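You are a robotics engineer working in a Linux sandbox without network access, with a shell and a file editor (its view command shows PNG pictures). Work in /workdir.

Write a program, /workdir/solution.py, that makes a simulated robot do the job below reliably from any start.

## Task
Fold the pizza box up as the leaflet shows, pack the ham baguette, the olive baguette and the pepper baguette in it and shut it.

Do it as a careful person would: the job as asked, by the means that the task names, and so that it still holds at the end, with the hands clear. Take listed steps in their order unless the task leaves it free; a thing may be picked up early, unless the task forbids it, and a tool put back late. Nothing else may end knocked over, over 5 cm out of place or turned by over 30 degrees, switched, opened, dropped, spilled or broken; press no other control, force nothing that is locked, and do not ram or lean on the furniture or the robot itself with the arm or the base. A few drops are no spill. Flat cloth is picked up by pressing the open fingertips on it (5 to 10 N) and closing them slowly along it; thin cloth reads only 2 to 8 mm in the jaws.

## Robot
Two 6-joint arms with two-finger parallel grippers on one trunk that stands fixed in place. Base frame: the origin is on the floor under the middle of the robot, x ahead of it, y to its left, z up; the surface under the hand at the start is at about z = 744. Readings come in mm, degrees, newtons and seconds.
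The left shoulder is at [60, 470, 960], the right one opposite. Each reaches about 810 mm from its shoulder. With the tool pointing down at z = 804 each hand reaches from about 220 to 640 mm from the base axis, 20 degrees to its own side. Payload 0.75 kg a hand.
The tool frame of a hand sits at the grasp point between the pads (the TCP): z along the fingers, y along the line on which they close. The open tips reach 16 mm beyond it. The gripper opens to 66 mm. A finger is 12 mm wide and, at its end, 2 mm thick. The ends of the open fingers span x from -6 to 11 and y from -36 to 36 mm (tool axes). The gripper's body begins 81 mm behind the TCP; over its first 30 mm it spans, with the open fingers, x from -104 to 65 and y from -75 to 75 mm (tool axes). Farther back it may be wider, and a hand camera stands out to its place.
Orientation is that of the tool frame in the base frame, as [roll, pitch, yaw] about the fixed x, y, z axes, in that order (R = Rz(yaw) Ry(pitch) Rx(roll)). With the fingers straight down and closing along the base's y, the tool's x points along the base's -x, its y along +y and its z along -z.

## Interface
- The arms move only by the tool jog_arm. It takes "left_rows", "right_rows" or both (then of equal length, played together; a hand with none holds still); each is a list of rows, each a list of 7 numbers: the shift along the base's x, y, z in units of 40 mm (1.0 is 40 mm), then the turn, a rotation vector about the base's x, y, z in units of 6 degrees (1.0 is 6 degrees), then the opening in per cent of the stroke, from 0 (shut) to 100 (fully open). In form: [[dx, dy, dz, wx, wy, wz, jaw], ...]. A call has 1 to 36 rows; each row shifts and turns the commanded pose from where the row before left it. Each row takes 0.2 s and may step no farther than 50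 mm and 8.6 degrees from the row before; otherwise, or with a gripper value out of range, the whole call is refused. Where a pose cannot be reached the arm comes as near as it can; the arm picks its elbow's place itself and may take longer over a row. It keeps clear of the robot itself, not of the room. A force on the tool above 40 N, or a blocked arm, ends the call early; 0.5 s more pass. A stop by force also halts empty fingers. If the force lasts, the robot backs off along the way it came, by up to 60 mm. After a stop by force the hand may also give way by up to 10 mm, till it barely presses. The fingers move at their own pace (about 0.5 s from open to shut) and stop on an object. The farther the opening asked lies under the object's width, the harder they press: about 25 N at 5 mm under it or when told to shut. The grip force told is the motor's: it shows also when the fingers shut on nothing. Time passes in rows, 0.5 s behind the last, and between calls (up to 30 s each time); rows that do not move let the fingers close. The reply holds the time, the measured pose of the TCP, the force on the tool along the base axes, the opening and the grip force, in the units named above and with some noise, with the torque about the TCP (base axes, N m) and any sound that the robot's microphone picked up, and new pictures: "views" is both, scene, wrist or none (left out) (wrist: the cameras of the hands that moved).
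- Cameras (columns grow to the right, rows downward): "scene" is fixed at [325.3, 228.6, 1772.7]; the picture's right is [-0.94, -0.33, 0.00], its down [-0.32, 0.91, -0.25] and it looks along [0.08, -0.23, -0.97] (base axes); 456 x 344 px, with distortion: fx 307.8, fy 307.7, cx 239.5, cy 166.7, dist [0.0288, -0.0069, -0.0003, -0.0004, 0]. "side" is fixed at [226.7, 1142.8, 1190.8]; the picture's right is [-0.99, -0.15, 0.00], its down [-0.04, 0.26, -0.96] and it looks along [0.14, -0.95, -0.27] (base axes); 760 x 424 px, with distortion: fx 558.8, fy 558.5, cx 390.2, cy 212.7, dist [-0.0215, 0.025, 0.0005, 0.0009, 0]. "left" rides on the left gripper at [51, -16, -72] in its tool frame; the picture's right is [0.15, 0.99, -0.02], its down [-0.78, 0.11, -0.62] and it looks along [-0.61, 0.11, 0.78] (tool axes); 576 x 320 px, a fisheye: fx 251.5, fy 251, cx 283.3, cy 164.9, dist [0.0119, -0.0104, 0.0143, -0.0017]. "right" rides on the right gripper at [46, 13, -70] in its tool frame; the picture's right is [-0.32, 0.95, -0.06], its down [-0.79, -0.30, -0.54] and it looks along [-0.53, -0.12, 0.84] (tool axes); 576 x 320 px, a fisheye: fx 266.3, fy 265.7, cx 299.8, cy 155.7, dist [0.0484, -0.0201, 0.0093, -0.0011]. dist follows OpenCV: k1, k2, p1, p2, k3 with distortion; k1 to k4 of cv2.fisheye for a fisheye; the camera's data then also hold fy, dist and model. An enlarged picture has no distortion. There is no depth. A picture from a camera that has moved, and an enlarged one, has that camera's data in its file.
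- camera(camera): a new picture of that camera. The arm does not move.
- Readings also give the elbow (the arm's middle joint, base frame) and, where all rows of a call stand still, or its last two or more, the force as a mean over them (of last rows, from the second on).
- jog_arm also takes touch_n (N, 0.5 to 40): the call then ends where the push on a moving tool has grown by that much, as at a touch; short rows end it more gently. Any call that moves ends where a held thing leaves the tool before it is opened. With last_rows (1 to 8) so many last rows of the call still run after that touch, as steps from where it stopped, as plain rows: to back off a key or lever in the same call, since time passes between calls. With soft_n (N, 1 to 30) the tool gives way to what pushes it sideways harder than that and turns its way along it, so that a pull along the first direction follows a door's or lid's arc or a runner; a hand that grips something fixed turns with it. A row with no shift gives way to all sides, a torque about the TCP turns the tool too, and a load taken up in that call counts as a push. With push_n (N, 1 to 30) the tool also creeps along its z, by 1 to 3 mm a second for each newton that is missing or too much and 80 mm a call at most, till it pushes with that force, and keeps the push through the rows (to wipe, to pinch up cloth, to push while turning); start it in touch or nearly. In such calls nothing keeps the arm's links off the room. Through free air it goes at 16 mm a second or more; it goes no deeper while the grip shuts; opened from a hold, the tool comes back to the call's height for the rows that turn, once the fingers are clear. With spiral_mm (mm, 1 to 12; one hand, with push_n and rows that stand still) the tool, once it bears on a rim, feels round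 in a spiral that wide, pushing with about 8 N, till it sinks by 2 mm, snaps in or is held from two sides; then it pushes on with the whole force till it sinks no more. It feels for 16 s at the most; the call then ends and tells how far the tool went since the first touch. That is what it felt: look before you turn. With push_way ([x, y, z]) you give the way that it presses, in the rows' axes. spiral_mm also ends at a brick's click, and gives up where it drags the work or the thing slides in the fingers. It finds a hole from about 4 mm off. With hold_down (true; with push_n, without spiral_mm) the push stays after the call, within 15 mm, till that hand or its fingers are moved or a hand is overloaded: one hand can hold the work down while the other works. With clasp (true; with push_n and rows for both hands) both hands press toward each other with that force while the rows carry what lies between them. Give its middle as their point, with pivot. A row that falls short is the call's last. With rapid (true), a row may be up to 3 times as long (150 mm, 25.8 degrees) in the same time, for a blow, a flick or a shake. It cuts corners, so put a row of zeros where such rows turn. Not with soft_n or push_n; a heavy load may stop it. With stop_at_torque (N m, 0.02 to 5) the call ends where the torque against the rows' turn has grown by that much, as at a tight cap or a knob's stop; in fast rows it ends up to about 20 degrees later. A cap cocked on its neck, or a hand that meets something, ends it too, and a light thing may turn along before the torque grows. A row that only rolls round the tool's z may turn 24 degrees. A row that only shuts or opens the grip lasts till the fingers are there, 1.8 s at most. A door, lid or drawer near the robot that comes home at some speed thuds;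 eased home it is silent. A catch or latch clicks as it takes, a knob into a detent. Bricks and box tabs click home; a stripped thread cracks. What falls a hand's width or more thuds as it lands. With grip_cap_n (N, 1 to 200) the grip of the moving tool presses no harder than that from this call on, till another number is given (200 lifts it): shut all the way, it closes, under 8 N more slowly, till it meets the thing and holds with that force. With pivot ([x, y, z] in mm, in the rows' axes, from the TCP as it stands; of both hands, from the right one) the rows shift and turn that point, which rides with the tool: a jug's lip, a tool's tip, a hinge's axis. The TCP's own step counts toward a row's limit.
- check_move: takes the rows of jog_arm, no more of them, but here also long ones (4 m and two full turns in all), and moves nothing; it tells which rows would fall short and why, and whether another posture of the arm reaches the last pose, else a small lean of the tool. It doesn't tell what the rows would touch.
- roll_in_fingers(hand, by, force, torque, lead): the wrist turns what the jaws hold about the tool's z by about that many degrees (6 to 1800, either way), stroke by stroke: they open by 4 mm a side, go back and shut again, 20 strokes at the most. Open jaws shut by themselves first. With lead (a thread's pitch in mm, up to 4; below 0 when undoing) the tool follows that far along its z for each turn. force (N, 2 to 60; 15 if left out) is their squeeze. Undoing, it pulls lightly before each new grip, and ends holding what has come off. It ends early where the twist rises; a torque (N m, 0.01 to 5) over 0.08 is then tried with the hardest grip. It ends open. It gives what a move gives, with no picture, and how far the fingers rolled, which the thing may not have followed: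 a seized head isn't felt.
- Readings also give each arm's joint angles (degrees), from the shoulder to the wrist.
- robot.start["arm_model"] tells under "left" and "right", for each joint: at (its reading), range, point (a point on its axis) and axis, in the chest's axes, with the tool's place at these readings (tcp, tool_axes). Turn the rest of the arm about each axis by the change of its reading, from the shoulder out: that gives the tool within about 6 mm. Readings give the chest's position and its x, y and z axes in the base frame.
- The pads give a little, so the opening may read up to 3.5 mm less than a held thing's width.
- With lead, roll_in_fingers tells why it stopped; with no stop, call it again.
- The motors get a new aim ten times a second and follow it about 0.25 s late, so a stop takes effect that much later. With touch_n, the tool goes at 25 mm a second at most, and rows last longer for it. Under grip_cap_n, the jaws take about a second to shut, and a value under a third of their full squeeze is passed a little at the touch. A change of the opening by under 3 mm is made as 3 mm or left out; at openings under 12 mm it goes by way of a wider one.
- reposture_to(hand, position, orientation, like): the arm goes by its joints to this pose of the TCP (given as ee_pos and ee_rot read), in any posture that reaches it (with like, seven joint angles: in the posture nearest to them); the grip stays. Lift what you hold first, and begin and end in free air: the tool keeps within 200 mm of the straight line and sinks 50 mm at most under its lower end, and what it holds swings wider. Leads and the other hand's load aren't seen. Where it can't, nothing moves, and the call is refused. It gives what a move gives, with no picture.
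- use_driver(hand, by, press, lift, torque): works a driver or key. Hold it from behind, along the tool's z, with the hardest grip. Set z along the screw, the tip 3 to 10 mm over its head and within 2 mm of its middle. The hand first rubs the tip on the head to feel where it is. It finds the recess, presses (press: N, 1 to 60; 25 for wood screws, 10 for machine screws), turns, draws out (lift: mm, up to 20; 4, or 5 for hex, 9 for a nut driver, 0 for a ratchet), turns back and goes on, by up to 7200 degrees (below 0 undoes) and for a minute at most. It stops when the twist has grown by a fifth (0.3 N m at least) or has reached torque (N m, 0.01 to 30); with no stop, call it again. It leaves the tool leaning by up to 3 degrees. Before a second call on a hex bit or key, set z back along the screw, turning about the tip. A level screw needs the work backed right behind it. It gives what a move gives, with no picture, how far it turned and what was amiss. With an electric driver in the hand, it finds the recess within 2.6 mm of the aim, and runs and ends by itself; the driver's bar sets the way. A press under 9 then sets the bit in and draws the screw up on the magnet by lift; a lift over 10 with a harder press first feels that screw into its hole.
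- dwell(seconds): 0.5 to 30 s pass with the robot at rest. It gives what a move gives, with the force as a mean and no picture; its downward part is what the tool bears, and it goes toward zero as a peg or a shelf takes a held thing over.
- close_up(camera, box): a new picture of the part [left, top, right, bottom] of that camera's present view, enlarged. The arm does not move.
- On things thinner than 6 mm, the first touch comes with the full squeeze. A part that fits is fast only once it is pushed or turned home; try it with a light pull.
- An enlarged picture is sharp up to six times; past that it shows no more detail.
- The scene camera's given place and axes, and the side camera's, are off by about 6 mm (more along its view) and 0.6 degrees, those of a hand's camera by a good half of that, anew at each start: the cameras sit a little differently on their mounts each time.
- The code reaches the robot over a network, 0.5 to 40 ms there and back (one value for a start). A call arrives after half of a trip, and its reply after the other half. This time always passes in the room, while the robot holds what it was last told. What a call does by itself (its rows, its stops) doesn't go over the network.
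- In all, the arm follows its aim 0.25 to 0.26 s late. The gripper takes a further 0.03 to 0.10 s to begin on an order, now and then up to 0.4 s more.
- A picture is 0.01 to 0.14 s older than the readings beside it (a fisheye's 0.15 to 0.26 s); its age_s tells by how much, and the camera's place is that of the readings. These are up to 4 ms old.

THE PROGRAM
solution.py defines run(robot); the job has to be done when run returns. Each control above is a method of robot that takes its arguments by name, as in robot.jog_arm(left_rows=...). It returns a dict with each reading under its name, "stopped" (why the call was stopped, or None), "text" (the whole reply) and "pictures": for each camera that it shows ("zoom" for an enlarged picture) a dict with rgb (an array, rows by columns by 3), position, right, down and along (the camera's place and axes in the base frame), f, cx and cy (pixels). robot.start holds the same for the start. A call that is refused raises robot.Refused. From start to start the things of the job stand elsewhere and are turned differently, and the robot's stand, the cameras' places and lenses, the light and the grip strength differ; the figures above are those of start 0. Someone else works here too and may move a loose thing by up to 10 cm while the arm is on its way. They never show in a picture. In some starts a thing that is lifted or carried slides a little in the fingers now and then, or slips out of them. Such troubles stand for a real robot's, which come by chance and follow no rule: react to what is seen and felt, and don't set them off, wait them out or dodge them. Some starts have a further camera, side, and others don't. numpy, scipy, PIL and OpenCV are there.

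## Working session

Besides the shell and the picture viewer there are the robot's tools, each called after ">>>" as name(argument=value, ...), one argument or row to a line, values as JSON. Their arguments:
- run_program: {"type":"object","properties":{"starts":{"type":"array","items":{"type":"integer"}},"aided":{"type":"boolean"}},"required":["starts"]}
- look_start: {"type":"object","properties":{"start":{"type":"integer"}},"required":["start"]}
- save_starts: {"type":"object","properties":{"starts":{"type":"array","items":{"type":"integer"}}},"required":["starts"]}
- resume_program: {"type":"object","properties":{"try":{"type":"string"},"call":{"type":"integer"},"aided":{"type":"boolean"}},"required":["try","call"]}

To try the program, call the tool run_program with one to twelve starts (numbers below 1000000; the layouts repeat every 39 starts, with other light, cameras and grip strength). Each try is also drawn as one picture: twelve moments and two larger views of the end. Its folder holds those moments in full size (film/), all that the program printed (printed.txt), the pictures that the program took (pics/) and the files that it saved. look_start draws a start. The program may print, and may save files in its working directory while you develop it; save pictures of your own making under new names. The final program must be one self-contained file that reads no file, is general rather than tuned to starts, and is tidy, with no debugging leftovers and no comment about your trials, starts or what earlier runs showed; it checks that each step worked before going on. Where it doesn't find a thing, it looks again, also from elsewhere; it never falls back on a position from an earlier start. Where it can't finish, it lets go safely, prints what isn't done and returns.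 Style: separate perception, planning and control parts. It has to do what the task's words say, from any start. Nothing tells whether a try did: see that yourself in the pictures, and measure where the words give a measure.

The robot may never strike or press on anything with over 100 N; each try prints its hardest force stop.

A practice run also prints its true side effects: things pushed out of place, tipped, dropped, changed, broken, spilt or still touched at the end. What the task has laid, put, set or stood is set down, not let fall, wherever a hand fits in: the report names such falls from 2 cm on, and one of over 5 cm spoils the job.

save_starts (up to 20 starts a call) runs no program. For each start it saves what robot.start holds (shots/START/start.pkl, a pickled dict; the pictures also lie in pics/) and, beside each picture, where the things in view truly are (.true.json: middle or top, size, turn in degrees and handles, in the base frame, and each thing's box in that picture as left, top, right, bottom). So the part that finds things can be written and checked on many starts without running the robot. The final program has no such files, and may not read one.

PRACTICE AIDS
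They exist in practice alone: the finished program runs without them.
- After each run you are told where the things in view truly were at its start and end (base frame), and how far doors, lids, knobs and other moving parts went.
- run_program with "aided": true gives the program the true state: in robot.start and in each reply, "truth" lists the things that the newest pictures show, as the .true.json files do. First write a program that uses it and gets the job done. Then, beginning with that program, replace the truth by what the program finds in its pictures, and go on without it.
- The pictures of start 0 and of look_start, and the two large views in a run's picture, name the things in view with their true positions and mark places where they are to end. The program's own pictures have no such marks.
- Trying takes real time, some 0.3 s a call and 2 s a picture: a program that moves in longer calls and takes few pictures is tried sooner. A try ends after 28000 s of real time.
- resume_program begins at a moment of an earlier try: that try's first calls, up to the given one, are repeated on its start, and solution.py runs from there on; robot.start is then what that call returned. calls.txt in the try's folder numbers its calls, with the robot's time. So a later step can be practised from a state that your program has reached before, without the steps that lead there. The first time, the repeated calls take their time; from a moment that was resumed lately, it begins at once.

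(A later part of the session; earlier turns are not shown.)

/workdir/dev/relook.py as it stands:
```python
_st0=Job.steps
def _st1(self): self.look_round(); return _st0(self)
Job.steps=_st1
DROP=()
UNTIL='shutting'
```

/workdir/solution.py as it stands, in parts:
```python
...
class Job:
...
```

>>> resume_program(
  try="072_start260",
  call=535,
  aided=true,
)

```text
start 260: the program ran to its end; ended at 976 s after 23 calls; force stops 0; side effects: ham baguette was dropped, not set down; ham baguette was let fall 6 cm into its place; picture: runs/073_start260/film.png
truly, at the start (base frame, mm): pizza box middle [317.0, -203.0, 747.0], turned 169.0 degrees; ham baguette middle [319.0, 189.0, 759.0], turned 2.0 degrees; pizza box inside top [316.0, -204.0, 748.0], turned 169.0 degrees; olive baguette middle [353.0, 249.0, 759.0], turned -175.0 degrees; pepper baguette middle [305.0, 92.0, 759.0], turned 7.0 degrees; baking tray middle [322.0, 174.0, 751.0], turned 165.0 degrees; pizza box front wall middle [340.0, -84.0, 747.0], turned to -0.0 degrees (shut 90.0, open 0.0); pizza box right front ear middle [228.0, -60.0, 747.0], turned to -0.0 degrees (shut 90.0, open 0.0); pizza box wall top middle [346.0, -58.0, 747.0], turned to -0.0 degrees (shut 90.0, open 0.0); pizza box inner wall middle [351.0, -31.0, 747.0], turned to 0.0 degrees (shut 90.0, open 0.0); pizza box right side middle [203.0, -180.0, 747.0], turned to 0.0 degrees (shut 90.0, open 0.0); pizza box left front ear middle [454.0, -106.0, 747.0], turned to -0.0 degrees (shut 90.0, open 0.0); pizza box left side middle [430.0, -226.0, 747.0], turned to 0.0 degrees (shut 90.0, open 0.0); pizza box right back ear middle [180.0, -298.0, 747.0], turned to 0.0 degrees (shut 90.0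, open 0.0); pizza box back wall middle [293.0, -321.0, 747.0], turned to -0.0 degrees (shut 90.0, open 0.0); leaflet middle [627.0, -153.0, 878.0], turned -92.0 degrees
truly, at the end (base frame, mm): pizza box middle [291.0, -75.0, 747.0], turned 180.0 degrees; ham baguette middle [286.0, -139.0, 758.0], turned -1.0 degrees; pizza box inside top [291.0, -77.0, 748.0], turned 180.0 degrees; olive baguette middle [287.0, -79.0, 758.0], turned -180.0 degrees; pepper baguette middle [291.0, -20.0, 758.0], turned -1.0 degrees; pizza box lid flap middle [290.0, -359.0, 903.0], turned to 51.3 degrees (shut 90.0, open 0.0); pizza box left lid wing middle [375.0, -277.0, 846.0], turned to 99.1 degrees (shut 90.0, open 0.0); pizza box lid middle [291.0, -285.0, 829.0], turned to 1.4 degrees (shut 90.0, open 0.0); pizza box right lid wing middle [204.0, -276.0, 846.0], turned to 90.4 degrees (shut 90.0, open 0.0); pizza box left back ear middle [355.0, -170.0, 771.0], turned to 86.8 degrees (shut 90.0, open 0.0); pizza box back wall middle [291.0, -191.0, 761.0], turned to 35.0 degrees (shut 90.0, open 0.0); baking tray middle [323.0, 173.0, 751.0], turned 165.0 degrees; leaflet middle [627.0, -153.0, 878.0], turned -92.0 degrees; pizza box right back ear middle [226.0, -170.0, 772.0], turned to 85.3 degrees (shut 90.0, open 0.0); pizza box left side middle [383.0, -75.0, 771.0], turned to 89.9 degrees (shut 90.0, open 0.0)
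truly, parts that move: pizza box front wall turns from 90 (shut) to 0 (open) degrees: -0 at the start, -0 to 91.2 on the way, 89.5 at the end; pizza box right front ear turns from 90 (shut) to 0 (open) degrees: -0 at the start, -27.9 to 132.7 on the way, 89.6 at the end; pizza box wall top turns from 90 (shut) to 0 (open) degrees: -0 at the start, -0 to 98.1 on the way, 81.6 at the end; pizza box inner wall turns from 90 (shut) to 0 (open) degrees: 0 at the start, 0 to 109.3 on the way, 97.5 at the end; pizza box right side turns from 90 (shut) to 0 (open) degrees: 0 at the start, 0 to 146.6 on the way, 88.8 at the end; pizza box left front ear turns from 90 (shut) to 0 (open) degrees: -0 at the start, -69.9 to 130.4 on the way, 89.6 at the end; pizza box left side turns from 90 (shut) to 0 (open) degrees: 0 at the start, 0 to 158.2 on the way, 89.9 at the end; pizza box right back ear turns from 90 (shut) to 0 (open) degrees: 0 at the start, -27.9 to 146.6 on the way, 85.3 at the end
```

```bash
cd /workdir && cat runs/073_start260/out.txt | tail -14 | cut -c1-120; RES=072_start257:479 ./mk dev/e20.py dev/drop.py dev/relook.py; cat >> solution.py <<'E'
_pk3=Job.pack
def _pk4(self,name):
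    if name!='ham' and self.tries==0: self.tries=2
    _pk3(self,name)
Job.pack=_pk4
E
```

```text
== 539 packing the ham baguette
== 539 packing the olive baguette
== 539 packing the pepper baguette
539 pack pepper local [  8.3 161.2  16. ] yaw -13 slope 0 | d [ 2.4 -3.5  0.9] tilt 0
 plan for_packing P=1 0.1s 2.0 [291. -79.] -1 right sc1.2
542 loaf [ 2.6 -1.1  0.   0.9]
545 loaf [-0.4  0.   0.  -0.5]
547 end t957 box=290,-75,0 Rs=89 Ls=90 Rfe=90 Lfe=90 Rbe=85 Lbe=87 fw=90 wt=82 iw=98 bw=35 | 0 4 3 w40 g5 p0
548 end t960  | -1 2 0 w40 g5 p0
551 see True s118/122 r29/36 d 1 -4 -1 -1 far wing:94/99 near back ear:91/85
552 end t964 box=291,-73,0 | 1 2 5 w40 g5 p0
555 see True s125/128 d 1 -4 -1 -1 far wing:94/99 near back ear:91/85
557 room 4s -0,-10,-1 6,-3,0 171 h0,-3,1 o2,-4,0 p2,-4,0
Not done: shutting the box (halt).
```

>>> resume_program(
  try="072_start257",
  call=479,
  aided=true,
)

```text
start 257: the program ran to its end; ended at 1002 s after 111 calls; force stops 0; side effects: none; picture: runs/074_start257/film.png
truly, at the start (base frame, mm): pizza box middle [341.0, -163.0, 751.0], turned -169.0 degrees; ham baguette middle [246.0, 321.0, 764.0], turned 61.0 degrees; pizza box inside top [341.0, -165.0, 753.0], turned -169.0 degrees; olive baguette middle [360.0, 214.0, 764.0], turned -152.0 degrees; pepper baguette middle [308.0, 289.0, 764.0], turned -121.0 degrees; baking tray middle [315.0, 269.0, 756.0], turned 57.0 degrees; pizza box front wall middle [317.0, -45.0, 751.0], turned to -0.0 degrees (shut 90.0, open 0.0); pizza box wall top middle [312.0, -18.0, 751.0], turned to -0.0 degrees (shut 90.0, open 0.0); pizza box right front ear middle [204.0, -65.0, 751.0], turned to -0.0 degrees (shut 90.0, open 0.0); pizza box inner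 wall middle [307.0, 9.0, 751.0], turned to 0.0 degrees (shut 90.0, open 0.0); pizza box right side middle [227.0, -185.0, 751.0], turned to 0.0 degrees (shut 90.0, open 0.0); pizza box left front ear middle [430.0, -21.0, 751.0], turned to -0.0 degrees (shut 90.0, open 0.0); pizza box left side middle [454.0, -141.0, 751.0], turned to 0.0 degrees (shut 90.0, open 0.0); pizza box back wall middle [364.0, -282.0, 751.0], turned to -0.0 degrees (shut 90.0, open 0.0); pizza box right back ear middle [251.0, -303.0, 751.0], turned to 0.0 degrees (shut 90.0, open 0.0); pizza box left back ear middle [477.0, -259.0, 751.0], turned to 0.0 degrees (shut 90.0, open 0.0)
truly, at the end (base frame, mm): pizza box middle [323.0, 0.0, 751.0], turned -180.0 degrees; ham baguette middle [322.0, -63.0, 763.0], turned 0.0 degrees; pizza box inside top [323.0, -2.0, 753.0], turned -180.0 degrees; olive baguette middle [324.0, -12.0, 763.0], turned -179.0 degrees; pepper baguette middle [323.0, 51.0, 763.0], turned 179.0 degrees; pizza box lid flap middle [324.0, -290.0, 901.0], turned to 50.9 degrees (shut 90.0, open 0.0); pizza box left lid wing middle [410.0, -204.0, 848.0], turned to 94.7 degrees (shut 90.0, open 0.0); pizza box lid middle [324.0, -212.0, 830.0], turned to -1.0 degrees (shut 90.0, open 0.0); pizza box right lid wing middle [239.0, -205.0, 848.0], turned to 94.9 degrees (shut 90.0, open 0.0); baking tray middle [312.0, 270.0, 756.0], turned 58.0 degrees; pizza box left back ear middle [389.0, -96.0, 776.0], turned to 83.7 degrees (shut 90.0, open 0.0); pizza box back wall middle [324.0, -117.0, 765.0], turned to 35.0 degrees (shut 90.0, open 0.0); pizza box wall top middle [323.0, 93.0, 800.0], turned to 80.2 degrees (shut 90.0, open 0.0); pizza box left front ear middle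 [386.0, 93.0, 776.0], turned to 89.6 degrees (shut 90.0, open 0.0); pizza box front wall middle [323.0, 96.0, 776.0], turned to 89.5 degrees (shut 90.0, open 0.0); pizza box inner wall middle [323.0, 89.0, 777.0], turned to 98.8 degrees (shut 90.0, open 0.0)
truly, parts that move: pizza box front wall turns from 90 (shut) to 0 (open) degrees: -0 at the start, -0 to 90.7 on the way, 89.5 at the end; pizza box wall top turns from 90 (shut) to 0 (open) degrees: -0 at the start, -0 to 98.2 on the way, 80.2 at the end; pizza box right front ear turns from 90 (shut) to 0 (open) degrees: -0 at the start, -27.9 to 134.2 on the way, 89.6 at the end; pizza box inner wall turns from 90 (shut) to 0 (open) degrees: 0 at the start, 0 to 109.2 on the way, 98.8 at the end; pizza box right side turns from 90 (shut) to 0 (open) degrees: 0 at the start, 0 to 146.7 on the way, 88.7 at the end; pizza box left front ear turns from 90 (shut) to 0 (open) degrees: -0 at the start, -42.2 to 140.9 on the way, 89.6 at the end; pizza box left side turns from 90 (shut) to 0 (open) degrees: 0 at the start, 0 to 150 on the way, 88.8 at the end; pizza box back wall turns from 90 (shut) to 0 (open) degrees: -0 at the start, -0.5 to 90 on the way, 35 at the end
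```

```bash
cd /workdir && sed -n '/packing the ham/,$p' runs/074_start257/out.txt | grep -v " see \| room " | cut -c1-130
```

```text
== 483 packing the ham baguette
483 pack ham local [-45.5 132.   16. ] yaw 11 slope 0 | d [-8.2 -3.1  2.3] tilt 0
 plan for_packing P=1 1.2s 3.9 [315.  -4.] 1 left sc1.1
 plan for_packing P=368 1.5s 4.8 [304.  -4.] 10 left sc1.4
490 loaf [5.2 1.5 0.  0. ]
493 loaf [-0.4 -0.8  0.   0. ]
495 end t832 box=323,0,0 Rs=89 Ls=89 Rfe=90 Lfe=90 Rbe=84 Lbe=84 fw=90 wt=80 iw=99 flap=51 | 2 1 3 w60 g3 p0
496 end t834  | -1 0 1 w48 g0 p0
497 end t837 bw=35 Lw=95 Rw=95 | -0 1 2 w0 g8 p0
Trouble in packing the ham baguette: the jaws do not hold it
507 pack ham local [-45.9 133.4  16. ] yaw 8 slope 0 | d [-7.6 -2.6  2.3] tilt 0
 plan for_packing P=1 1.0s 3.3 [316.  -4.] 1 left sc1.1
 plan for_packing P=362 1.5s 4.3 [315.  -4.] 1 left sc2.0
514 loaf [ 5.2  1.1  0.  -0.5]
517 loaf [-0.4  0.   0.   0. ]
519 end t876  | 2 3 3 w58 g3 p0
520 end t877  | -0 1 1 w47 g1 p0
521 end t881  | 1 -1 -1 w0 g1 p0
Trouble in packing the ham baguette: the jaws do not hold it
531 pack ham local [-47.9 134.7  16. ] yaw 7 slope 0 | d [-8.5 -3.5  2.3] tilt 0
 plan for_packing P=1 1.1s 3.9 [316.  -4.] 1 left sc1.1
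 plan for_packing P=367 1.6s 5.2 [291.  -4.] 1 left sc1.4
538 loaf [ 6.   1.9  0.  -0.5]
541 loaf [-0.8 -0.8  0.   0. ]
543 end t916  | -1 0 -2 w44 g3 p0
544 end t919  | 0 -0 -0 w44 g3 p0
548 end t923  | 0 -1 3 w44 g3 p0
== 553 packing the olive baguette
553 pack olive local [ 36.3 215.7  16. ] yaw 29 slope 0 | d [-8.2 -2.8 -1.7] tilt 0
 plan for_packing P=1 0.1s 0.1 [316.  -4.] 1 left sc0.1
556 loaf [ 3.8 -0.8  0.  -0.5]
559 loaf [-1.1  0.   0.   0. ]
561 end t948  | 2 -1 0 w43 g3 p0
562 end t952  | 2 0 1 w43 g3 p0
566 end t957  | 1 1 4 w43 g4 p0
== 571 packing the pepper baguette
571 pack pepper local [-16.5 290.8  16. ] yaw 60 slope 0 | d [-7.9 -2.1 -1.7] tilt 0
 plan for_packing P=1 0.1s 1.6 [315.  -4.] 1 left sc1.1
574 loaf [ 3.8 -1.1  0.   0. ]
577 loaf [-0.4 -0.4  0.   0. ]
579 end t981  | -1 1 -1 w43 g4 p0
580 end t986  | -1 0 1 w43 g4 p0
584 end t990  | 0 -1 4 w43 g4 p0
Not done: shutting the box (halt).
```

```bash
cd /workdir && ls && cat final && ls src old && wc -l src/*
```

```text
__pycache__
dev
dry
dryall
final
last
mk
mont.py
old
part
pics
py
runs
shots
show
solution.py
src
start0
sum
#!/bin/bash
cd /workdir; python3 - <<'P'
import glob
open('solution.py','w').write("\n\n\n".join(open(f).read().strip("\n") for f in sorted(glob.glob('src/[a-y]_*.py')))+"\n")
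P
python3 -m py_compile solution.py; awk 'length>120{print "long: "FNR}' solution.py; wc -l solution.py
old:
final_1.py
src_v1
src_v10
src_v2
src_v3
src_v4
src_v5
src_v6
src_v7
src_v8
src_v9

src:
a_kin.py
b_box.py
c_see.py
d_stroke.py
e_plan.py
f_ctl.py
g_job.py
   195 src/a_kin.py
   134 src/b_box.py
   614 src/c_see.py
   414 src/d_stroke.py
   313 src/e_plan.py
   257 src/f_ctl.py
   388 src/g_job.py
  2315 total
```

```bash
cd /workdir && cp -r src old/src_v11 && ./final && cp solution.py old/final_2.py && md5sum solution.py && diff old/final_1.py solution.py
```

```text
2318 solution.py
83aa977b341a19892c15088ff4c7c839  solution.py
340a341
> WIDEST_LOAF = 50.0
507,518c508,527
< def find_loaves(picture, guesses, count):
<     """The poses of the baguettes that lie near any of the guesses, by their crust, which is redder than the filling."""
<     crust, filling = loaf_outline(108, 30) + 2 * UP, grid(range(-36, 37, 9), (-3, 3), [4])
<     pattern = Pattern(crust, np.r_[loaf_outline(138, 54) + 2 * UP, filling])
<     reds = sample(picture.redness, picture.project(posed(crust, guesses[::len(guesses) // 500 + 1])))
<     image, loaves = ramp(picture.redness, 0.5, np.percentile(np.r_[reds[reds > 0.6], 0.72], 90)), []
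<     while len(loaves) < count:
<         pose, score = pattern.find(picture, image, guesses, 12, 15)
<         if score < 0.2:
<             break
<         loaves.append(pose)
<         paint(image, picture.project(posed(loaf_outline(134, 50), pose)), 0)
---
> def find_loaves(picture, guesses, count, slope=0):
>     """The poses of the baguettes that lie near any of the guesses.
> 
>     They show by the red sauce round the filling, faintly where one lies under another; an upset one by its crust.
>     """
>     parts = loaf_outline(108, 30) + 2 * UP, loaf_outline(138, 54) + 2 * UP, grid(range(-36, 37, 9), (-3, 3), [4])
>     rim, beside, filling = (points @ ry(-slope).T for points in parts)
>     reds = sample(picture.redness, picture.project(posed(rim, guesses[::len(guesses) // 500 + 1])))
>     reddest = np.percentile(np.r_[reds[reds > 0.6], 0.72], 90)
>     card = np.median(np.r_[picture.redness[(picture.tan > 0.9) & (picture.redness < 0.65)], 0.4])
>     sauce = Pattern(rim, np.r_[beside, filling]), ramp(picture.redness, 0.5, reddest)
>     crust = Pattern(np.r_[rim, filling], beside), ramp(picture.redness, card + 0.1, card + 0.28)
>     loaves, unclaimed = [], np.ones_like(picture.redness)
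>     for pattern, image, least in ((*sauce, 0.33), (*crust, 0.65), (*sauce, 0.14)):
>         while len(loaves) < count:
>             pose, score = pattern.find(picture, image * unclaimed, guesses, 12, 15)
>             if score < least:
>                 break
>             loaves.append(pose)
>             paint(unclaimed, picture.project(posed(loaf_outline(134, 50), pose)), 0)
538a548,562
> def loaf_top(loaf):
>     return posed(grid(range(-52, 53, 8), (-18, 0, 18), [8]), loaf)
> 
> 
> def settled(loaf, eye, things):
>     """Pose and slope of a baguette that was found from `eye` as if it lay flat, but may rest on some of the points."""
>     slopes, floor, pose = np.arange(-42, 43, 3), loaf[2] - LOAF[2] + CARD, loaf
>     for _ in range(3):
>         x, y, z = ((things - vec(*pose[:2], floor)) @ rz(loaf[3])).T
>         under = (np.abs(x) < 54) & (np.abs(y) < 12) & (z < 55)
>         rises = (np.r_[z[under], 0, 0] - np.outer(sin(slopes) / cos(slopes), np.r_[x[under], -54, 54])).max(1)
>         pose = loaf + vec(*(eye - loaf[:3]), 0) * rises.min() / (eye[2] - loaf[2])
>     return pose, slopes[rises.argmin()]
> 
> 
916c940
<     def find_loaf(self, hand, loaf):
---
>     def find_loaf(self, hand, loaf, slope):
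918c942,943
<         found = find_loaves(self.take(hand).picture, around(loaf[:3], 96, 12, loaf[3] + np.arange(-45, 46, 15)), 3)
---
>         guesses = around(loaf[:3], 96, 12, loaf[3] + np.arange(-45, 46, 15))
>         found = find_loaves(self.take(hand).picture, guesses, 3, slope)
1298c1323,1332
< def loaf_grips(centre, yaw, pitch, gap):
---
> def grip_spot(middle, axes, things):
>     """A place near a baguette's middle at which the jaws come down and close with none of the points between them."""
>     def merit(shift):
>         x, y, z = ((things - middle) @ axes - shift).T
>         return np.abs(y)[(np.abs(x) < 10) & (z > -9)].min(initial=38) - np.abs(shift) @ (0.3, 0.4, 0)
> 
>     return middle + axes @ max(grid(range(-14, 15, 7), range(-6, 7, 3), [0]), key=merit)
> 
> 
> def loaf_grips(spot, axes, pitch, gap):
1302c1336
<         key = Key(vec(*centre[:2], 7 + abs(roll) / 8), rz(yaw + way) @ rx(roll) @ ry(pitch) @ DOWN, gap, step=5)
---
>         key = Key(spot - (9 - abs(roll) / 8) * axes[:, 2], axes @ rz(way) @ rx(roll) @ ry(pitch) @ DOWN, gap, step=5)
1405,1406c1439,1440
<     def cost(self, hand, stroke, surfaces=None):
<         """Cost of a stroke for one hand, at each place."""
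---
>     def cost(self, hand, stroke, surfaces=None, brush=0.0):
>         """Cost of a stroke for one hand, at each place; it may `brush` the box by so many mm."""
1418c1452
<         card = np.where(surfaces[..., 2] > CARD, card, np.inf).min()
---
>         card = np.where(surfaces[..., 2] > CARD, card, np.inf).min() + brush
1479,1481c1513,1515
<     def for_packing(self, loaf, slot):
<         """The best way for either hand to lay a baguette across the box at `slot`."""
<         room = replace(self.room, low=[])
---
>     def for_packing(self, loaf, slope, things, slot, brush):
>         """The best way for either hand to take a baguette from among things and lay it across the box at `slot`."""
>         room, axes = replace(self.room, low=[]), rz(loaf[3]) @ ry(-slope)
1483c1517
<         place_cost = self.place_cost(self.surface({}))
---
>         place_cost, spot = self.place_cost(self.surface({})), grip_spot(loaf[:3], axes, things)
1486c1520
<             for put in loaf_grips(vec(0, slot), 0, put_pitch, 48):
---
>             for put in loaf_grips(vec(0, slot, LOAF[2]), np.eye(3), put_pitch, 48):
1490c1524
<                 for pick in loaf_grips(place.local(loaf[:3]), loaf[3] - place.yaw, pitch, 60):
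---
>                 for pick in loaf_grips(place.local(spot), place.rot.T @ axes, pitch, 60):
1493c1527
<                             cost = there.cost(hand, stroke)[0] + place_cost[costs.argmin()]
---
>                             cost = there.cost(hand, stroke, brush=brush)[0] + place_cost[costs.argmin()]
1823a1858,1863
>     def carry(self, arm, keys):
>         """Go through keys with a baguette, as long as it is in the jaws."""
>         if not 15 < arm.width <= WIDEST_LOAF:
>             raise Trouble("the jaws do not hold it")
>         self.follow(arm, keys, carrying=True)
> 
1900c1940
< SLOTS = {"ham": 52.0, "olive": -4.0, "pepper": -60.0}
---
> SLOTS = {"ham": -60.0, "olive": -5.0, "pepper": 52.0}  # from the back, so that none is carried over another
1909c1949
<         self.room, self.on_table, self.surveyed = None, [], False
---
>         self.room, self.tray_rim, self.on_table, self.surveyed = None, None, [], False
1974a2015
>         self.tray_rim = posed(rectangle(tray[1] - 4, 28), tray[0])
2140a2182,2187
>     def lie_of(self, name):
>         """A baguette's pose and slope, and points on the things that it may lie on or against."""
>         others = [loaf_top(loaf) for other, loaf in self.loaves.items() if other != name]
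>         things = np.concatenate([self.box.surface(), *others])
>         return *settled(self.loaves[name], self.eyes.overview.position, things), np.r_[things, self.tray_rim]
> 
2142,2143c2189,2192
<         x, y, _ = self.box.local(posed(loaf_outline(*LOAF[:2]), self.loaves[name])).T
<         return np.abs(x).max() < 80 and y.max() < 88 and np.abs(y - SLOTS[name]).max() < LOAF[1] / 2 + 14
---
>         """Whether a baguette lies on the floor of the box, leaving room for the lid's wings and the next ones."""
>         x, y, z = self.box.local(posed(loaf_outline(*LOAF[:2]), self.lie_of(name)[0])).T
>         return (np.abs(x).max() < 80 and z.max() < LOAF[2] + 7
>                 and -100 < y.min() and y.max() < SLOTS[name] + LOAF[1] / 2 + 14)
2147,2148c2196,2197
<         plan = self.plan(lambda planner: planner.for_packing(self.loaves[name], SLOTS[name]))
<         (hand,), (stroke,), loaf = plan.hands, plan.strokes, self.loaves[name]
---
>         plan = self.plan(lambda planner: planner.for_packing(*self.lie_of(name), SLOTS[name], self.brush))
>         (hand,), (stroke,), (loaf, slope, _) = plan.hands, plan.strokes, self.lie_of(name)
2149a2199,2200
>         if self.tries % 3 == 2:
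>             keys[1] = lifted(keys[1], 5, step=5)  # above the tray's rim, which may have come between the jaws
2153c2204
<             seen = self.eyes.find_loaf(hand, loaf)
---
>             seen = self.eyes.find_loaf(hand, loaf, slope)
2162c2213
<             if arm.width > 54:
---
>             if arm.width > WIDEST_LOAF:
2164,2166c2215
<         if not 25 < arm.width < 56:
<             raise Trouble("the jaws have missed it")
<         self.rig.follow(arm, way[1:], carrying=True)
---
>         self.rig.carry(arm, way[1:])
2170c2219
<             self.rig.follow(arm, way[::-1], carrying=True)
---
>             self.rig.carry(arm, way[::-1])
2173c2222
<         self.rig.follow(arm, [replace(above, gap=0.0), lifted(down, -2, gap=0.0, step=6)], carrying=True)
---
>         self.rig.carry(arm, [replace(above, gap=0.0), lifted(down, -2, gap=0.0, step=6)])
```

>>> run_program(
  starts=[312,313,314,315,316,317,318,319,320,321,322,323],
)

```text
start 312: the program ran to its end; ended at 1032 s after 607 calls; force stops 0; side effects: none; picture: runs/075_start312/film.png
truly, at the start (base frame, mm): pizza box middle [388.0, -92.0, 746.0], turned -173.0 degrees; ham baguette middle [591.0, 191.0, 759.0], turned -98.0 degrees; pizza box inside top [389.0, -93.0, 747.0], turned -173.0 degrees; olive baguette middle [431.0, 252.0, 759.0], turned -100.0 degrees; pepper baguette middle [506.0, 221.0, 759.0], turned -84.0 degrees; pizza box right side middle [274.0, -107.0, 746.0], turned to 0.0 degrees (shut 90.0, open 0.0); pizza box right front ear middle [258.0, 15.0, 746.0], turned to -0.0 degrees (shut 90.0, open 0.0); baking tray middle [518.0, 233.0, 750.0], turned 67.0 degrees; pizza box front wall middle [373.0, 28.0, 746.0], turned to -0.0 degrees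 (shut 90.0, open 0.0); pizza box wall top middle [369.0, 55.0, 746.0], turned to -0.0 degrees (shut 90.0, open 0.0); pizza box inner wall middle [366.0, 82.0, 746.0], turned to 0.0 degrees (shut 90.0, open 0.0); pizza box right back ear middle [289.0, -226.0, 746.0], turned to 0.0 degrees (shut 90.0, open 0.0); pizza box back wall middle [404.0, -211.0, 746.0], turned to -0.0 degrees (shut 90.0, open 0.0); pizza box left side middle [503.0, -77.0, 746.0], turned to 0.0 degrees (shut 90.0, open 0.0); pizza box left front ear middle [487.0, 45.0, 746.0], turned to -0.0 degrees (shut 90.0, open 0.0); pizza box left back ear middle [518.0, -196.0, 746.0], turned to 0.0 degrees (shut 90.0, open 0.0)
truly, at the end (base frame, mm): pizza box middle [338.0, 30.0, 746.0], turned -172.0 degrees; ham baguette middle [348.0, -29.0, 758.0], turned -172.0 degrees; pizza box inside top [338.0, 28.0, 747.0], turned -172.0 degrees; olive baguette middle [337.0, 24.0, 758.0], turned -172.0 degrees; pepper baguette middle [334.0, 83.0, 758.0], turned -171.0 degrees; baking tray middle [518.0, 233.0, 750.0], turned 67.0 degrees; pizza box wall top middle [324.0, 122.0, 795.0], turned to 80.9 degrees (shut 90.0, open 0.0); pizza box left front ear middle [386.0, 131.0, 770.0], turned to 89.6 degrees (shut 90.0, open 0.0); pizza box front wall middle [324.0, 125.0, 770.0], turned to 89.5 degrees (shut 90.0, open 0.0); pizza box inner wall middle [325.0, 118.0, 771.0], turned to 98.2 degrees (shut 90.0, open 0.0); pizza box lid flap middle [325.0, 115.0, 772.0], turned to 88.9 degrees (shut 90.0, open 0.0); leaflet middle [732.0, -248.0, 877.0], turned -107.0 degrees; pizza box right front ear middle [262.0, 113.0, 770.0], turned to 89.6 degrees (shut 90.0, open 0.0); pizza box back wall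 middle [352.0, -66.0, 770.0], turned to 89.6 degrees (shut 90.0, open 0.0); pizza box left back ear middle [415.0, -53.0, 770.0], turned to 89.5 degrees (shut 90.0, open 0.0); pizza box right back ear middle [287.0, -72.0, 770.0], turned to 89.6 degrees (shut 90.0, open 0.0)
truly, parts that move: pizza box right side turns from 90 (shut) to 0 (open) degrees: 0 at the start, 0 to 145.7 on the way, 89.5 at the end; pizza box right front ear turns from 90 (shut) to 0 (open) degrees: -0 at the start, -26.2 to 133.4 on the way, 89.6 at the end; pizza box front wall turns from 90 (shut) to 0 (open) degrees: -0 at the start, -0 to 90.6 on the way, 89.5 at the end; pizza box wall top turns from 90 (shut) to 0 (open) degrees: -0 at the start, -0 to 98 on the way, 80.9 at the end; pizza box inner wall turns from 90 (shut) to 0 (open) degrees: 0 at the start, 0 to 107.4 on the way, 98.2 at the end; pizza box right back ear turns from 90 (shut) to 0 (open) degrees: 0 at the start, -26.2 to 149.9 on the way, 89.6 at the end; pizza box back wall turns from 90 (shut) to 0 (open) degrees: -0 at the start, -0.5 to 90.5 on the way, 89.6 at the end; pizza box left side turns from 90 (shut) to 0 (open) degrees: 0 at the start, 0 to 146.9 on the way, 89.2 at the end
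The box is folded, packed and shut.

start 313: the program ran to its end; ended at 1052 s after 615 calls; force stops 0; side effects: none; picture: runs/075_start313/film.png
truly, at the start (base frame, mm): pizza box middle [316.0, -106.0, 736.0], turned 173.0 degrees; ham baguette middle [402.0, 273.0, 748.0], turned 20.0 degrees; pizza box inside top [316.0, -108.0, 737.0], turned 173.0 degrees; olive baguette middle [368.0, 328.0, 748.0], turned -162.0 degrees; pepper baguette middle [380.0, 410.0, 748.0], turned -164.0 degrees; baking tray middle [382.0, 333.0, 739.0], turned -168.0 degrees; pizza box front wall middle [331.0, 14.0, 736.0], turned to -0.0 degrees (shut 90.0, open 0.0); pizza box wall top middle [335.0, 41.0, 736.0], turned to -0.0 degrees (shut 90.0, open 0.0); pizza box right front ear middle [217.0, 30.0, 736.0], turned to -0.0 degrees (shut 90.0, open 0.0); pizza box inner wall middle [338.0, 67.0, 736.0], turned to 0.0 degrees (shut 90.0, open 0.0); pizza box right side middle [201.0, -92.0, 736.0], turned to 0.0 degrees (shut 90.0, open 0.0); pizza box left front ear middle [446.0, 1.0, 736.0], turned to -0.0 degrees (shut 90.0, open 0.0); pizza box left side middle [431.0, -121.0, 736.0], turned to 0.0 degrees (shut 90.0, open 0.0); pizza box back wall middle [301.0, -226.0, 736.0], turned to -0.0 degrees (shut 90.0, open 0.0); pizza box right back ear middle [187.0, -211.0, 736.0], turned to 0.0 degrees (shut 90.0, open 0.0); pizza box left back ear middle [416.0, -240.0, 736.0], turned to 0.0 degrees (shut 90.0, open 0.0)
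truly, at the end (base frame, mm): pizza box middle [351.0, -14.0, 736.0], turned -177.0 degrees; ham baguette middle [353.0, -78.0, 747.0], turned 3.0 degrees; pizza box inside top [351.0, -16.0, 737.0], turned -177.0 degrees; olive baguette middle [350.0, -22.0, 747.0], turned -177.0 degrees; pepper baguette middle [348.0, 38.0, 747.0], turned -178.0 degrees; baking tray middle [382.0, 333.0, 739.0], turned -168.0 degrees; pizza box back wall middle [355.0, -112.0, 760.0], turned to 87.5 degrees (shut 90.0, open 0.0); pizza box left back ear middle [420.0, -104.0, 760.0], turned to 89.6 degrees (shut 90.0, open 0.0); pizza box wall top middle [347.0, 79.0, 784.0], turned to 79.9 degrees (shut 90.0, open 0.0); pizza box left front ear middle [409.0, 82.0, 760.0], turned to 89.6 degrees (shut 90.0, open 0.0); pizza box right back ear middle [290.0, -110.0, 760.0], turned to 89.7 degrees (shut 90.0, open 0.0); pizza box front wall middle [347.0, 83.0, 760.0], turned to 89.5 degrees (shut 90.0, open 0.0); pizza box inner wall middle [347.0, 76.0, 761.0], turned to 99.1 degrees (shut 90.0, open 0.0); pizza box lid flap middle [347.0, 71.0, 760.0], turned to 86.0 degrees (shut 90.0, open 0.0); pizza box right front ear middle [284.0, 77.0, 760.0], turned to 89.6 degrees (shut 90.0, open 0.0)
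truly, parts that move: pizza box front wall turns from 90 (shut) to 0 (open) degrees: -0 at the start, -0 to 90.6 on the way, 89.5 at the end; pizza box wall top turns from 90 (shut) to 0 (open) degrees: -0 at the start, -0 to 97.6 on the way, 79.9 at the end; pizza box right front ear turns from 90 (shut) to 0 (open) degrees: -0 at the start, -47.6 to 139.1 on the way, 89.6 at the end; pizza box inner wall turns from 90 (shut) to 0 (open) degrees: 0 at the start, 0 to 109.2 on the way, 99.1 at the end; pizza box right side turns from 90 (shut) to 0 (open) degrees: 0 at the start, 0 to 151.7 on the way, 89.4 at the end; pizza box left front ear turns from 90 (shut) to 0 (open) degrees: -0 at the start, -70.1 to 137.7 on the way, 89.6 at the end; pizza box left side turns from 90 (shut) to 0 (open) degrees: 0 at the start, 0 to 158.3 on the way, 89.4 at the end; pizza box back wall turns from 90 (shut) to 0 (open) degrees: -0 at the start, -1.7 to 90.5 on the way, 87.5 at the end
The box is folded, packed and shut.

start 314: the program ran to its end; ended at 921 s after 543 calls; force stops 0; side effects: none; picture: runs/075_start314/film.png
truly, at the start (base frame, mm): pizza box middle [328.0, -239.0, 738.0], turned -167.0 degrees; ham baguette middle [331.0, 166.0, 751.0], turned -102.0 degrees; pizza box inside top [329.0, -240.0, 740.0], turned -167.0 degrees; olive baguette middle [502.0, 186.0, 751.0], turned 55.0 degrees; pepper baguette middle [403.0, 175.0, 751.0], turned -90.0 degrees; baking tray middle [416.0, 171.0, 742.0], turned 85.0 degrees; pizza box inner wall middle [290.0, -68.0, 738.0], turned to 0.0 degrees (shut 90.0, open 0.0); pizza box wall top middle [296.0, -94.0, 738.0], turned to -0.0 degrees (shut 90.0, open 0.0); pizza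 box left front ear middle [414.0, -94.0, 738.0], turned to -0.0 degrees (shut 90.0, open 0.0); pizza box front wall middle [302.0, -121.0, 738.0], turned to -0.0 degrees (shut 90.0, open 0.0); pizza box right side middle [215.0, -264.0, 738.0], turned to 0.0 degrees (shut 90.0, open 0.0); pizza box right front ear middle [188.0, -145.0, 738.0], turned to -0.0 degrees (shut 90.0, open 0.0); pizza box left side middle [441.0, -213.0, 738.0], turned to 0.0 degrees (shut 90.0, open 0.0); pizza box back wall middle [355.0, -357.0, 738.0], turned to -0.0 degrees (shut 90.0, open 0.0); pizza box right back ear middle [242.0, -381.0, 738.0], turned to 0.0 degrees (shut 90.0, open 0.0); pizza box left back ear middle [467.0, -331.0, 738.0], turned to 0.0 degrees (shut 90.0, open 0.0)
truly, at the end (base frame, mm): pizza box middle [306.0, -41.0, 738.0], turned 176.0 degrees; ham baguette middle [300.0, -103.0, 751.0], turned -5.0 degrees; pizza box inside top [305.0, -43.0, 740.0], turned 176.0 degrees; olive baguette middle [305.0, -50.0, 751.0], turned -4.0 degrees; pepper baguette middle [307.0, 11.0, 751.0], turned -3.0 degrees; leaflet middle [707.0, -283.0, 870.0], turned -89.0 degrees; baking tray middle [417.0, 171.0, 742.0], turned 85.0 degrees; pizza box left back ear middle [363.0, -140.0, 763.0], turned to 89.5 degrees (shut 90.0, open 0.0); pizza box back wall middle [298.0, -138.0, 763.0], turned to 88.8 degrees (shut 90.0, open 0.0); pizza box right back ear middle [234.0, -130.0, 763.0], turned to 89.5 degrees (shut 90.0, open 0.0); pizza box left lid wing middle [390.0, -51.0, 766.0], turned to 95.8 degrees (shut 90.0, open 0.0); pizza box left side middle [397.0, -48.0, 763.0], turned to 89.4 degrees (shut 90.0, open 0.0); pizza box wall top middle [313.0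, 52.0, 787.0], turned to 79.5 degrees (shut 90.0, open 0.0); pizza box lid middle [305.0, -47.0, 785.0], turned to 92.0 degrees (shut 90.0, open 0.0); pizza box left front ear middle [375.0, 47.0, 763.0], turned to 89.6 degrees (shut 90.0, open 0.0)
truly, parts that move: pizza box inner wall turns from 90 (shut) to 0 (open) degrees: 0 at the start, 0 to 109.3 on the way, 99.5 at the end; pizza box wall top turns from 90 (shut) to 0 (open) degrees: -0 at the start, -0 to 98.6 on the way, 79.5 at the end; pizza box left front ear turns from 90 (shut) to 0 (open) degrees: -0 at the start, -71.6 to 142.5 on the way, 89.6 at the end; pizza box front wall turns from 90 (shut) to 0 (open) degrees: -0 at the start, -0 to 90.6 on the way, 89.5 at the end; pizza box right side turns from 90 (shut) to 0 (open) degrees: 0 at the start, 0 to 146.8 on the way, 89.2 at the end; pizza box right front ear turns from 90 (shut) to 0 (open) degrees: -0 at the start, -28.1 to 140.5 on the way, 89.6 at the end; pizza box left side turns from 90 (shut) to 0 (open) degrees: 0 at the start, 0 to 158.7 on the way, 89.4 at the end; pizza box back wall turns from 90 (shut) to 0 (open) degrees: -0 at the start, -0.5 to 90.5 on the way, 88.8 at the end
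The box is folded, packed and shut.

start 315: the program ran to its end; ended at 864 s after 513 calls; force stops 0; side effects: none; picture: runs/075_start315/film.png
truly, at the start (base frame, mm): pizza box middle [358.0, -150.0, 744.0], turned 175.0 degrees; ham baguette middle [456.0, 314.0, 756.0], turned -34.0 degrees; pizza box inside top [358.0, -152.0, 746.0], turned 175.0 degrees; olive baguette middle [437.0, 244.0, 756.0], turned 160.0 degrees; pepper baguette middle [410.0, 180.0, 756.0], turned 158.0 degrees; pizza box front wall middle [368.0, -30.0, 744.0], turned to -0.0 degrees (shut 90.0, open 0.0); pizza box wall top middle [371.0, -3.0, 744.0], turned to -0.0 degrees (shut 90.0, open 0.0); baking tray middle [445.0, 249.0, 748.0], turned 162.0 degrees; pizza box inner wall middle [373.0, 24.0, 744.0], turned to 0.0 degrees (shut 90.0, open 0.0); pizza box right front ear middle [253.0, -18.0, 744.0], turned to -0.0 degrees (shut 90.0, open 0.0); pizza box right side middle [243.0, -140.0, 744.0], turned to 0.0 degrees (shut 90.0, open 0.0); pizza box left front ear middle [484.0, -38.0, 744.0], turned to -0.0 degrees (shut 90.0, open 0.0); pizza box left side middle [473.0, -160.0, 744.0], turned to 0.0 degrees (shut 90.0, open 0.0); pizza box back wall middle [348.0, -270.0, 744.0], turned to -0.0 degrees (shut 90.0, open 0.0); pizza box right back ear middle [233.0, -260.0, 744.0], turned to 0.0 degrees (shut 90.0, open 0.0); pizza box left back ear middle [463.0, -280.0, 744.0], turned to 0.0 degrees (shut 90.0, open 0.0)
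truly, at the end (base frame, mm): pizza box middle [319.0, 5.0, 744.0], turned -167.0 degrees; ham baguette middle [335.0, -57.0, 756.0], turned 13.0 degrees; pizza box inside top [319.0, 3.0, 746.0], turned -167.0 degrees; olive baguette middle [328.0, -10.0, 756.0], turned -167.0 degrees; pepper baguette middle [313.0, 57.0, 756.0], turned -168.0 degrees; baking tray middle [445.0, 249.0, 748.0], turned 162.0 degrees; pizza box left front ear middle [359.0, 110.0, 769.0], turned to 89.6 degrees (shut 90.0, open 0.0); pizza box wall top middle [298.0, 96.0, 793.0], turned to 79.5 degrees (shut 90.0, open 0.0); pizza box back wall middle [341.0, -90.0, 769.0], turned to 87.4 degrees (shut 90.0, open 0.0); pizza box front wall middle [297.0, 99.0, 769.0], turned to 89.5 degrees (shut 90.0, open 0.0); pizza box left back ear middle [403.0, -71.0, 769.0], turned to 89.6 degrees (shut 90.0, open 0.0); pizza box inner wall middle [299.0, 92.0, 770.0], turned to 99.5 degrees (shut 90.0, open 0.0); pizza box lid flap middle [300.0, 88.0, 773.0], turned to 87.1 degrees (shut 90.0, open 0.0); pizza box right back ear middle [277.0, -101.0, 769.0], turned to 89.6 degrees (shut 90.0, open 0.0); pizza box right front ear middle [237.0, 82.0, 769.0], turned to 89.6 degrees (shut 90.0, open 0.0)
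truly, parts that move: pizza box front wall turns from 90 (shut) to 0 (open) degrees: -0 at the start, -0 to 90.6 on the way, 89.5 at the end; pizza box wall top turns from 90 (shut) to 0 (open) degrees: -0 at the start, -0 to 98.5 on the way, 79.5 at the end; pizza box inner wall turns from 90 (shut) to 0 (open) degrees: 0 at the start, 0 to 109.1 on the way, 99.5 at the end; pizza box right front ear turns from 90 (shut) to 0 (open) degrees: -0 at the start, -27.9 to 132.9 on the way, 89.6 at the end; pizza box right side turns from 90 (shut) to 0 (open) degrees: 0 at the start, 0 to 146.7 on the way, 89.2 at the end; pizza box left front ear turns from 90 (shut) to 0 (open) degrees: -0 at the start, -74 to 141.1 on the way, 89.6 at the end; pizza box left side turns from 90 (shut) to 0 (open) degrees: 0 at the start, 0 to 159.5 on the way, 89.2 at the end; pizza box back wall turns from 90 (shut) to 0 (open) degrees: -0 at the start, -0.4 to 90.5 on the way, 87.4 at the end
The box is folded, packed and shut.

start 316: the program ran to its end; ended at 1046 s after 619 calls; force stops 0; side effects: none; picture: runs/075_start316/film.png
truly, at the start (base frame, mm): pizza box middle [298.0, -197.0, 744.0], turned 168.0 degrees; ham baguette middle [547.0, -14.0, 756.0], turned 32.0 degrees; pizza box inside top [297.0, -199.0, 745.0], turned 168.0 degrees; olive baguette middle [473.0, 127.0, 756.0], turned -156.0 degrees; pepper baguette middle [509.0, 58.0, 756.0], turned -173.0 degrees; pizza box left back ear middle [386.0, -339.0, 744.0], turned to 0.0 degrees (shut 90.0, open 0.0); pizza box left side middle [411.0, -221.0, 744.0], turned to 0.0 degrees (shut 90.0, open 0.0); pizza box back wall middle [273.0, -315.0, 744.0], turned to -0.0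 degrees (shut 90.0, open 0.0); pizza box left lid wing middle [352.0, -454.0, 744.0], turned to 0.0 degrees (shut 90.0, open 0.0); pizza box left front ear middle [436.0, -101.0, 744.0], turned to -0.0 degrees (shut 90.0, open 0.0); leaflet middle [602.0, -463.0, 875.0], turned -108.0 degrees; pizza box inner wall middle [334.0, -26.0, 744.0], turned to 0.0 degrees (shut 90.0, open 0.0); pizza box lid middle [249.0, -429.0, 744.0], turned to 0.0 degrees (shut 90.0, open 0.0); pizza box wall top middle [328.0, -52.0, 744.0], turned to -0.0 degrees (shut 90.0, open 0.0); pizza box front wall middle [323.0, -79.0, 744.0], turned to -0.0 degrees (shut 90.0, open 0.0); baking tray middle [509.0, 58.0, 747.0], turned -159.0 degrees
truly, at the end (base frame, mm): pizza box middle [313.0, -28.0, 744.0], turned -176.0 degrees; ham baguette middle [322.0, -90.0, 755.0], turned 5.0 degrees; pizza box inside top [313.0, -29.0, 745.0], turned -176.0 degrees; olive baguette middle [319.0, -39.0, 755.0], turned -174.0 degrees; pepper baguette middle [315.0, 25.0, 755.0], turned -175.0 degrees; leaflet middle [624.0, -471.0, 875.0], turned -110.0 degrees; pizza box left back ear middle [385.0, -116.0, 768.0], turned to 89.6 degrees (shut 90.0, open 0.0); pizza box back wall middle [320.0, -124.0, 768.0], turned to 89.6 degrees (shut 90.0, open 0.0); pizza box wall top middle [306.0, 66.0, 792.0], turned to 80.8 degrees (shut 90.0, open 0.0); pizza box left front ear middle [368.0, 70.0, 768.0], turned to 89.6 degrees (shut 90.0, open 0.0); pizza box front wall middle [306.0, 69.0, 768.0], turned to 89.5 degrees (shut 90.0, open 0.0); pizza box inner wall middle [306.0, 62.0, 769.0], turned to 98.2 degrees (shut 90.0, open 0.0); pizza box lid flap middle [307.0, 58.0, 769.0], turned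 to 88.8 degrees (shut 90.0, open 0.0); pizza box lid middle [313.0, -33.0, 790.0], turned to 91.4 degrees (shut 90.0, open 0.0); baking tray middle [518.0, 68.0, 747.0], turned -156.0 degrees
truly, parts that move: pizza box left back ear turns from 90 (shut) to 0 (open) degrees: 0 at the start, -69.9 to 143.9 on the way, 89.6 at the end; pizza box left side turns from 90 (shut) to 0 (open) degrees: 0 at the start, 0 to 158.2 on the way, 89.3 at the end; pizza box back wall turns from 90 (shut) to 0 (open) degrees: -0 at the start, -0.7 to 90.5 on the way, 89.6 at the end; pizza box left lid wing turns from 90 (shut) to 0 (open) degrees: 0 at the start, 0 to 163.5 on the way, 96.4 at the end; pizza box left front ear turns from 90 (shut) to 0 (open) degrees: -0 at the start, -70 to 138.7 on the way, 89.6 at the end; pizza box inner wall turns from 90 (shut) to 0 (open) degrees: 0 at the start, 0 to 109.2 on the way, 98.2 at the end; pizza box lid turns from 90 (shut) to 0 (open) degrees: 0 at the start, -3.2 to 91.4 on the way, 91.4 at the end; pizza box wall top turns from 90 (shut) to 0 (open) degrees: -0 at the start, -0 to 97.9 on the way, 80.8 at the end
The box is folded, packed and shut.

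start 317: the program ran to its end; ended at 960 s after 574 calls; force stops 0; side effects: none; picture: runs/075_start317/film.png
truly, at the start (base frame, mm): pizza box middle [447.0, -172.0, 747.0], turned -170.0 degrees; ham baguette middle [390.0, 225.0, 760.0], turned -121.0 degrees; pizza box inside top [447.0, -174.0, 748.0], turned -170.0 degrees; olive baguette middle [353.0, 300.0, 760.0], turned -146.0 degrees; pepper baguette middle [445.0, 162.0, 760.0], turned 53.0 degrees; baking tray middle [399.0, 220.0, 751.0], turned -148.0 degrees; pizza box right front ear middle [312.0, -71.0, 747.0], turned to -0.0 degrees (shut 90.0, open 0.0); pizza box inner wall middle [417.0, 0.0, 747.0], turned to 0.0 degrees (shut 90.0, open 0.0); pizza box right side middle [333.0, -192.0, 747.0], turned to 0.0 degrees (shut 90.0, open 0.0); pizza box wall top middle [421.0, -26.0, 747.0], turned to -0.0 degrees (shut 90.0, open 0.0); pizza box front wall middle [426.0, -53.0, 747.0], turned to -0.0 degrees (shut 90.0, open 0.0); pizza box left front ear middle [540.0, -31.0, 747.0], turned to -0.0 degrees (shut 90.0, open 0.0); pizza box right back ear middle [354.0, -310.0, 747.0], turned to 0.0 degrees (shut 90.0, open 0.0); pizza box back wall middle [468.0, -291.0, 747.0], turned to -0.0 degrees (shut 90.0, open 0.0); pizza box left side middle [561.0, -152.0, 747.0], turned to 0.0 degrees (shut 90.0, open 0.0)
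truly, at the end (base frame, mm): pizza box middle [349.0, -107.0, 747.0], turned -178.0 degrees; ham baguette middle [353.0, -168.0, 759.0], turned -177.0 degrees; pizza box inside top [349.0, -109.0, 748.0], turned -178.0 degrees; olive baguette middle [349.0, -117.0, 759.0], turned -176.0 degrees; pepper baguette middle [345.0, -53.0, 759.0], turned 2.0 degrees; pizza box left back ear middle [417.0, -198.0, 771.0], turned to 89.6 degrees (shut 90.0, open 0.0); pizza box back wall middle [353.0, -205.0, 771.0], turned to 87.5 degrees (shut 90.0, open 0.0); baking tray middle [398.0, 221.0, 751.0], turned -148.0 degrees; pizza box right back ear middle [288.0, -203.0, 771.0], turned to 89.4 degrees (shut 90.0, open 0.0); pizza box lid middle [349.0, -114.0, 792.0], turned to 94.1 degrees (shut 90.0, open 0.0); pizza box left lid wing middle [436.0, -108.0, 773.0], turned to 89.8 degrees (shut 90.0, open 0.0); pizza box left side middle [440.0, -103.0, 771.0], turned to 89.5 degrees (shut 90.0, open 0.0); pizza box right lid wing middle [262.0, -115.0, 773.0], turned to 88.7 degrees (shut 90.0, open 0.0); pizza box right side middle [257.0, -111.0, 771.0], turned to 89.5 degrees (shut 90.0, open 0.0); leaflet middle [733.0, -146.0, 878.0], turned -86.0 degrees
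truly, parts that move: pizza box right front ear turns from 90 (shut) to 0 (open) degrees: -0 at the start, -62.4 to 134 on the way, 89.6 at the end; pizza box inner wall turns from 90 (shut) to 0 (open) degrees: 0 at the start, 0 to 109.2 on the way, 97.9 at the end; pizza box right side turns from 90 (shut) to 0 (open) degrees: 0 at the start, 0 to 156 on the way, 89.5 at the end; pizza box wall top turns from 90 (shut) to 0 (open) degrees: -0 at the start, -0 to 98 on the way, 81.2 at the end; pizza box front wall turns from 90 (shut) to 0 (open) degrees: -0 at the start, -0 to 90.6 on the way, 89.5 at the end; pizza box left front ear turns from 90 (shut) to 0 (open) degrees: -0 at the start, -50.6 to 138.3 on the way, 89.6 at the end; pizza box right back ear turns from 90 (shut) to 0 (open) degrees: 0 at the start, -62.4 to 137.7 on the way, 89.4 at the end; pizza box back wall turns from 90 (shut) to 0 (open) degrees: -0 at the start, -1 to 90.5 on the way, 87.5 at the end
The box is folded, packed and shut.

start 318: the program ran to its end; ended at 1007 s after 594 calls; force stops 0; side effects: none; picture: runs/075_start318/film.png
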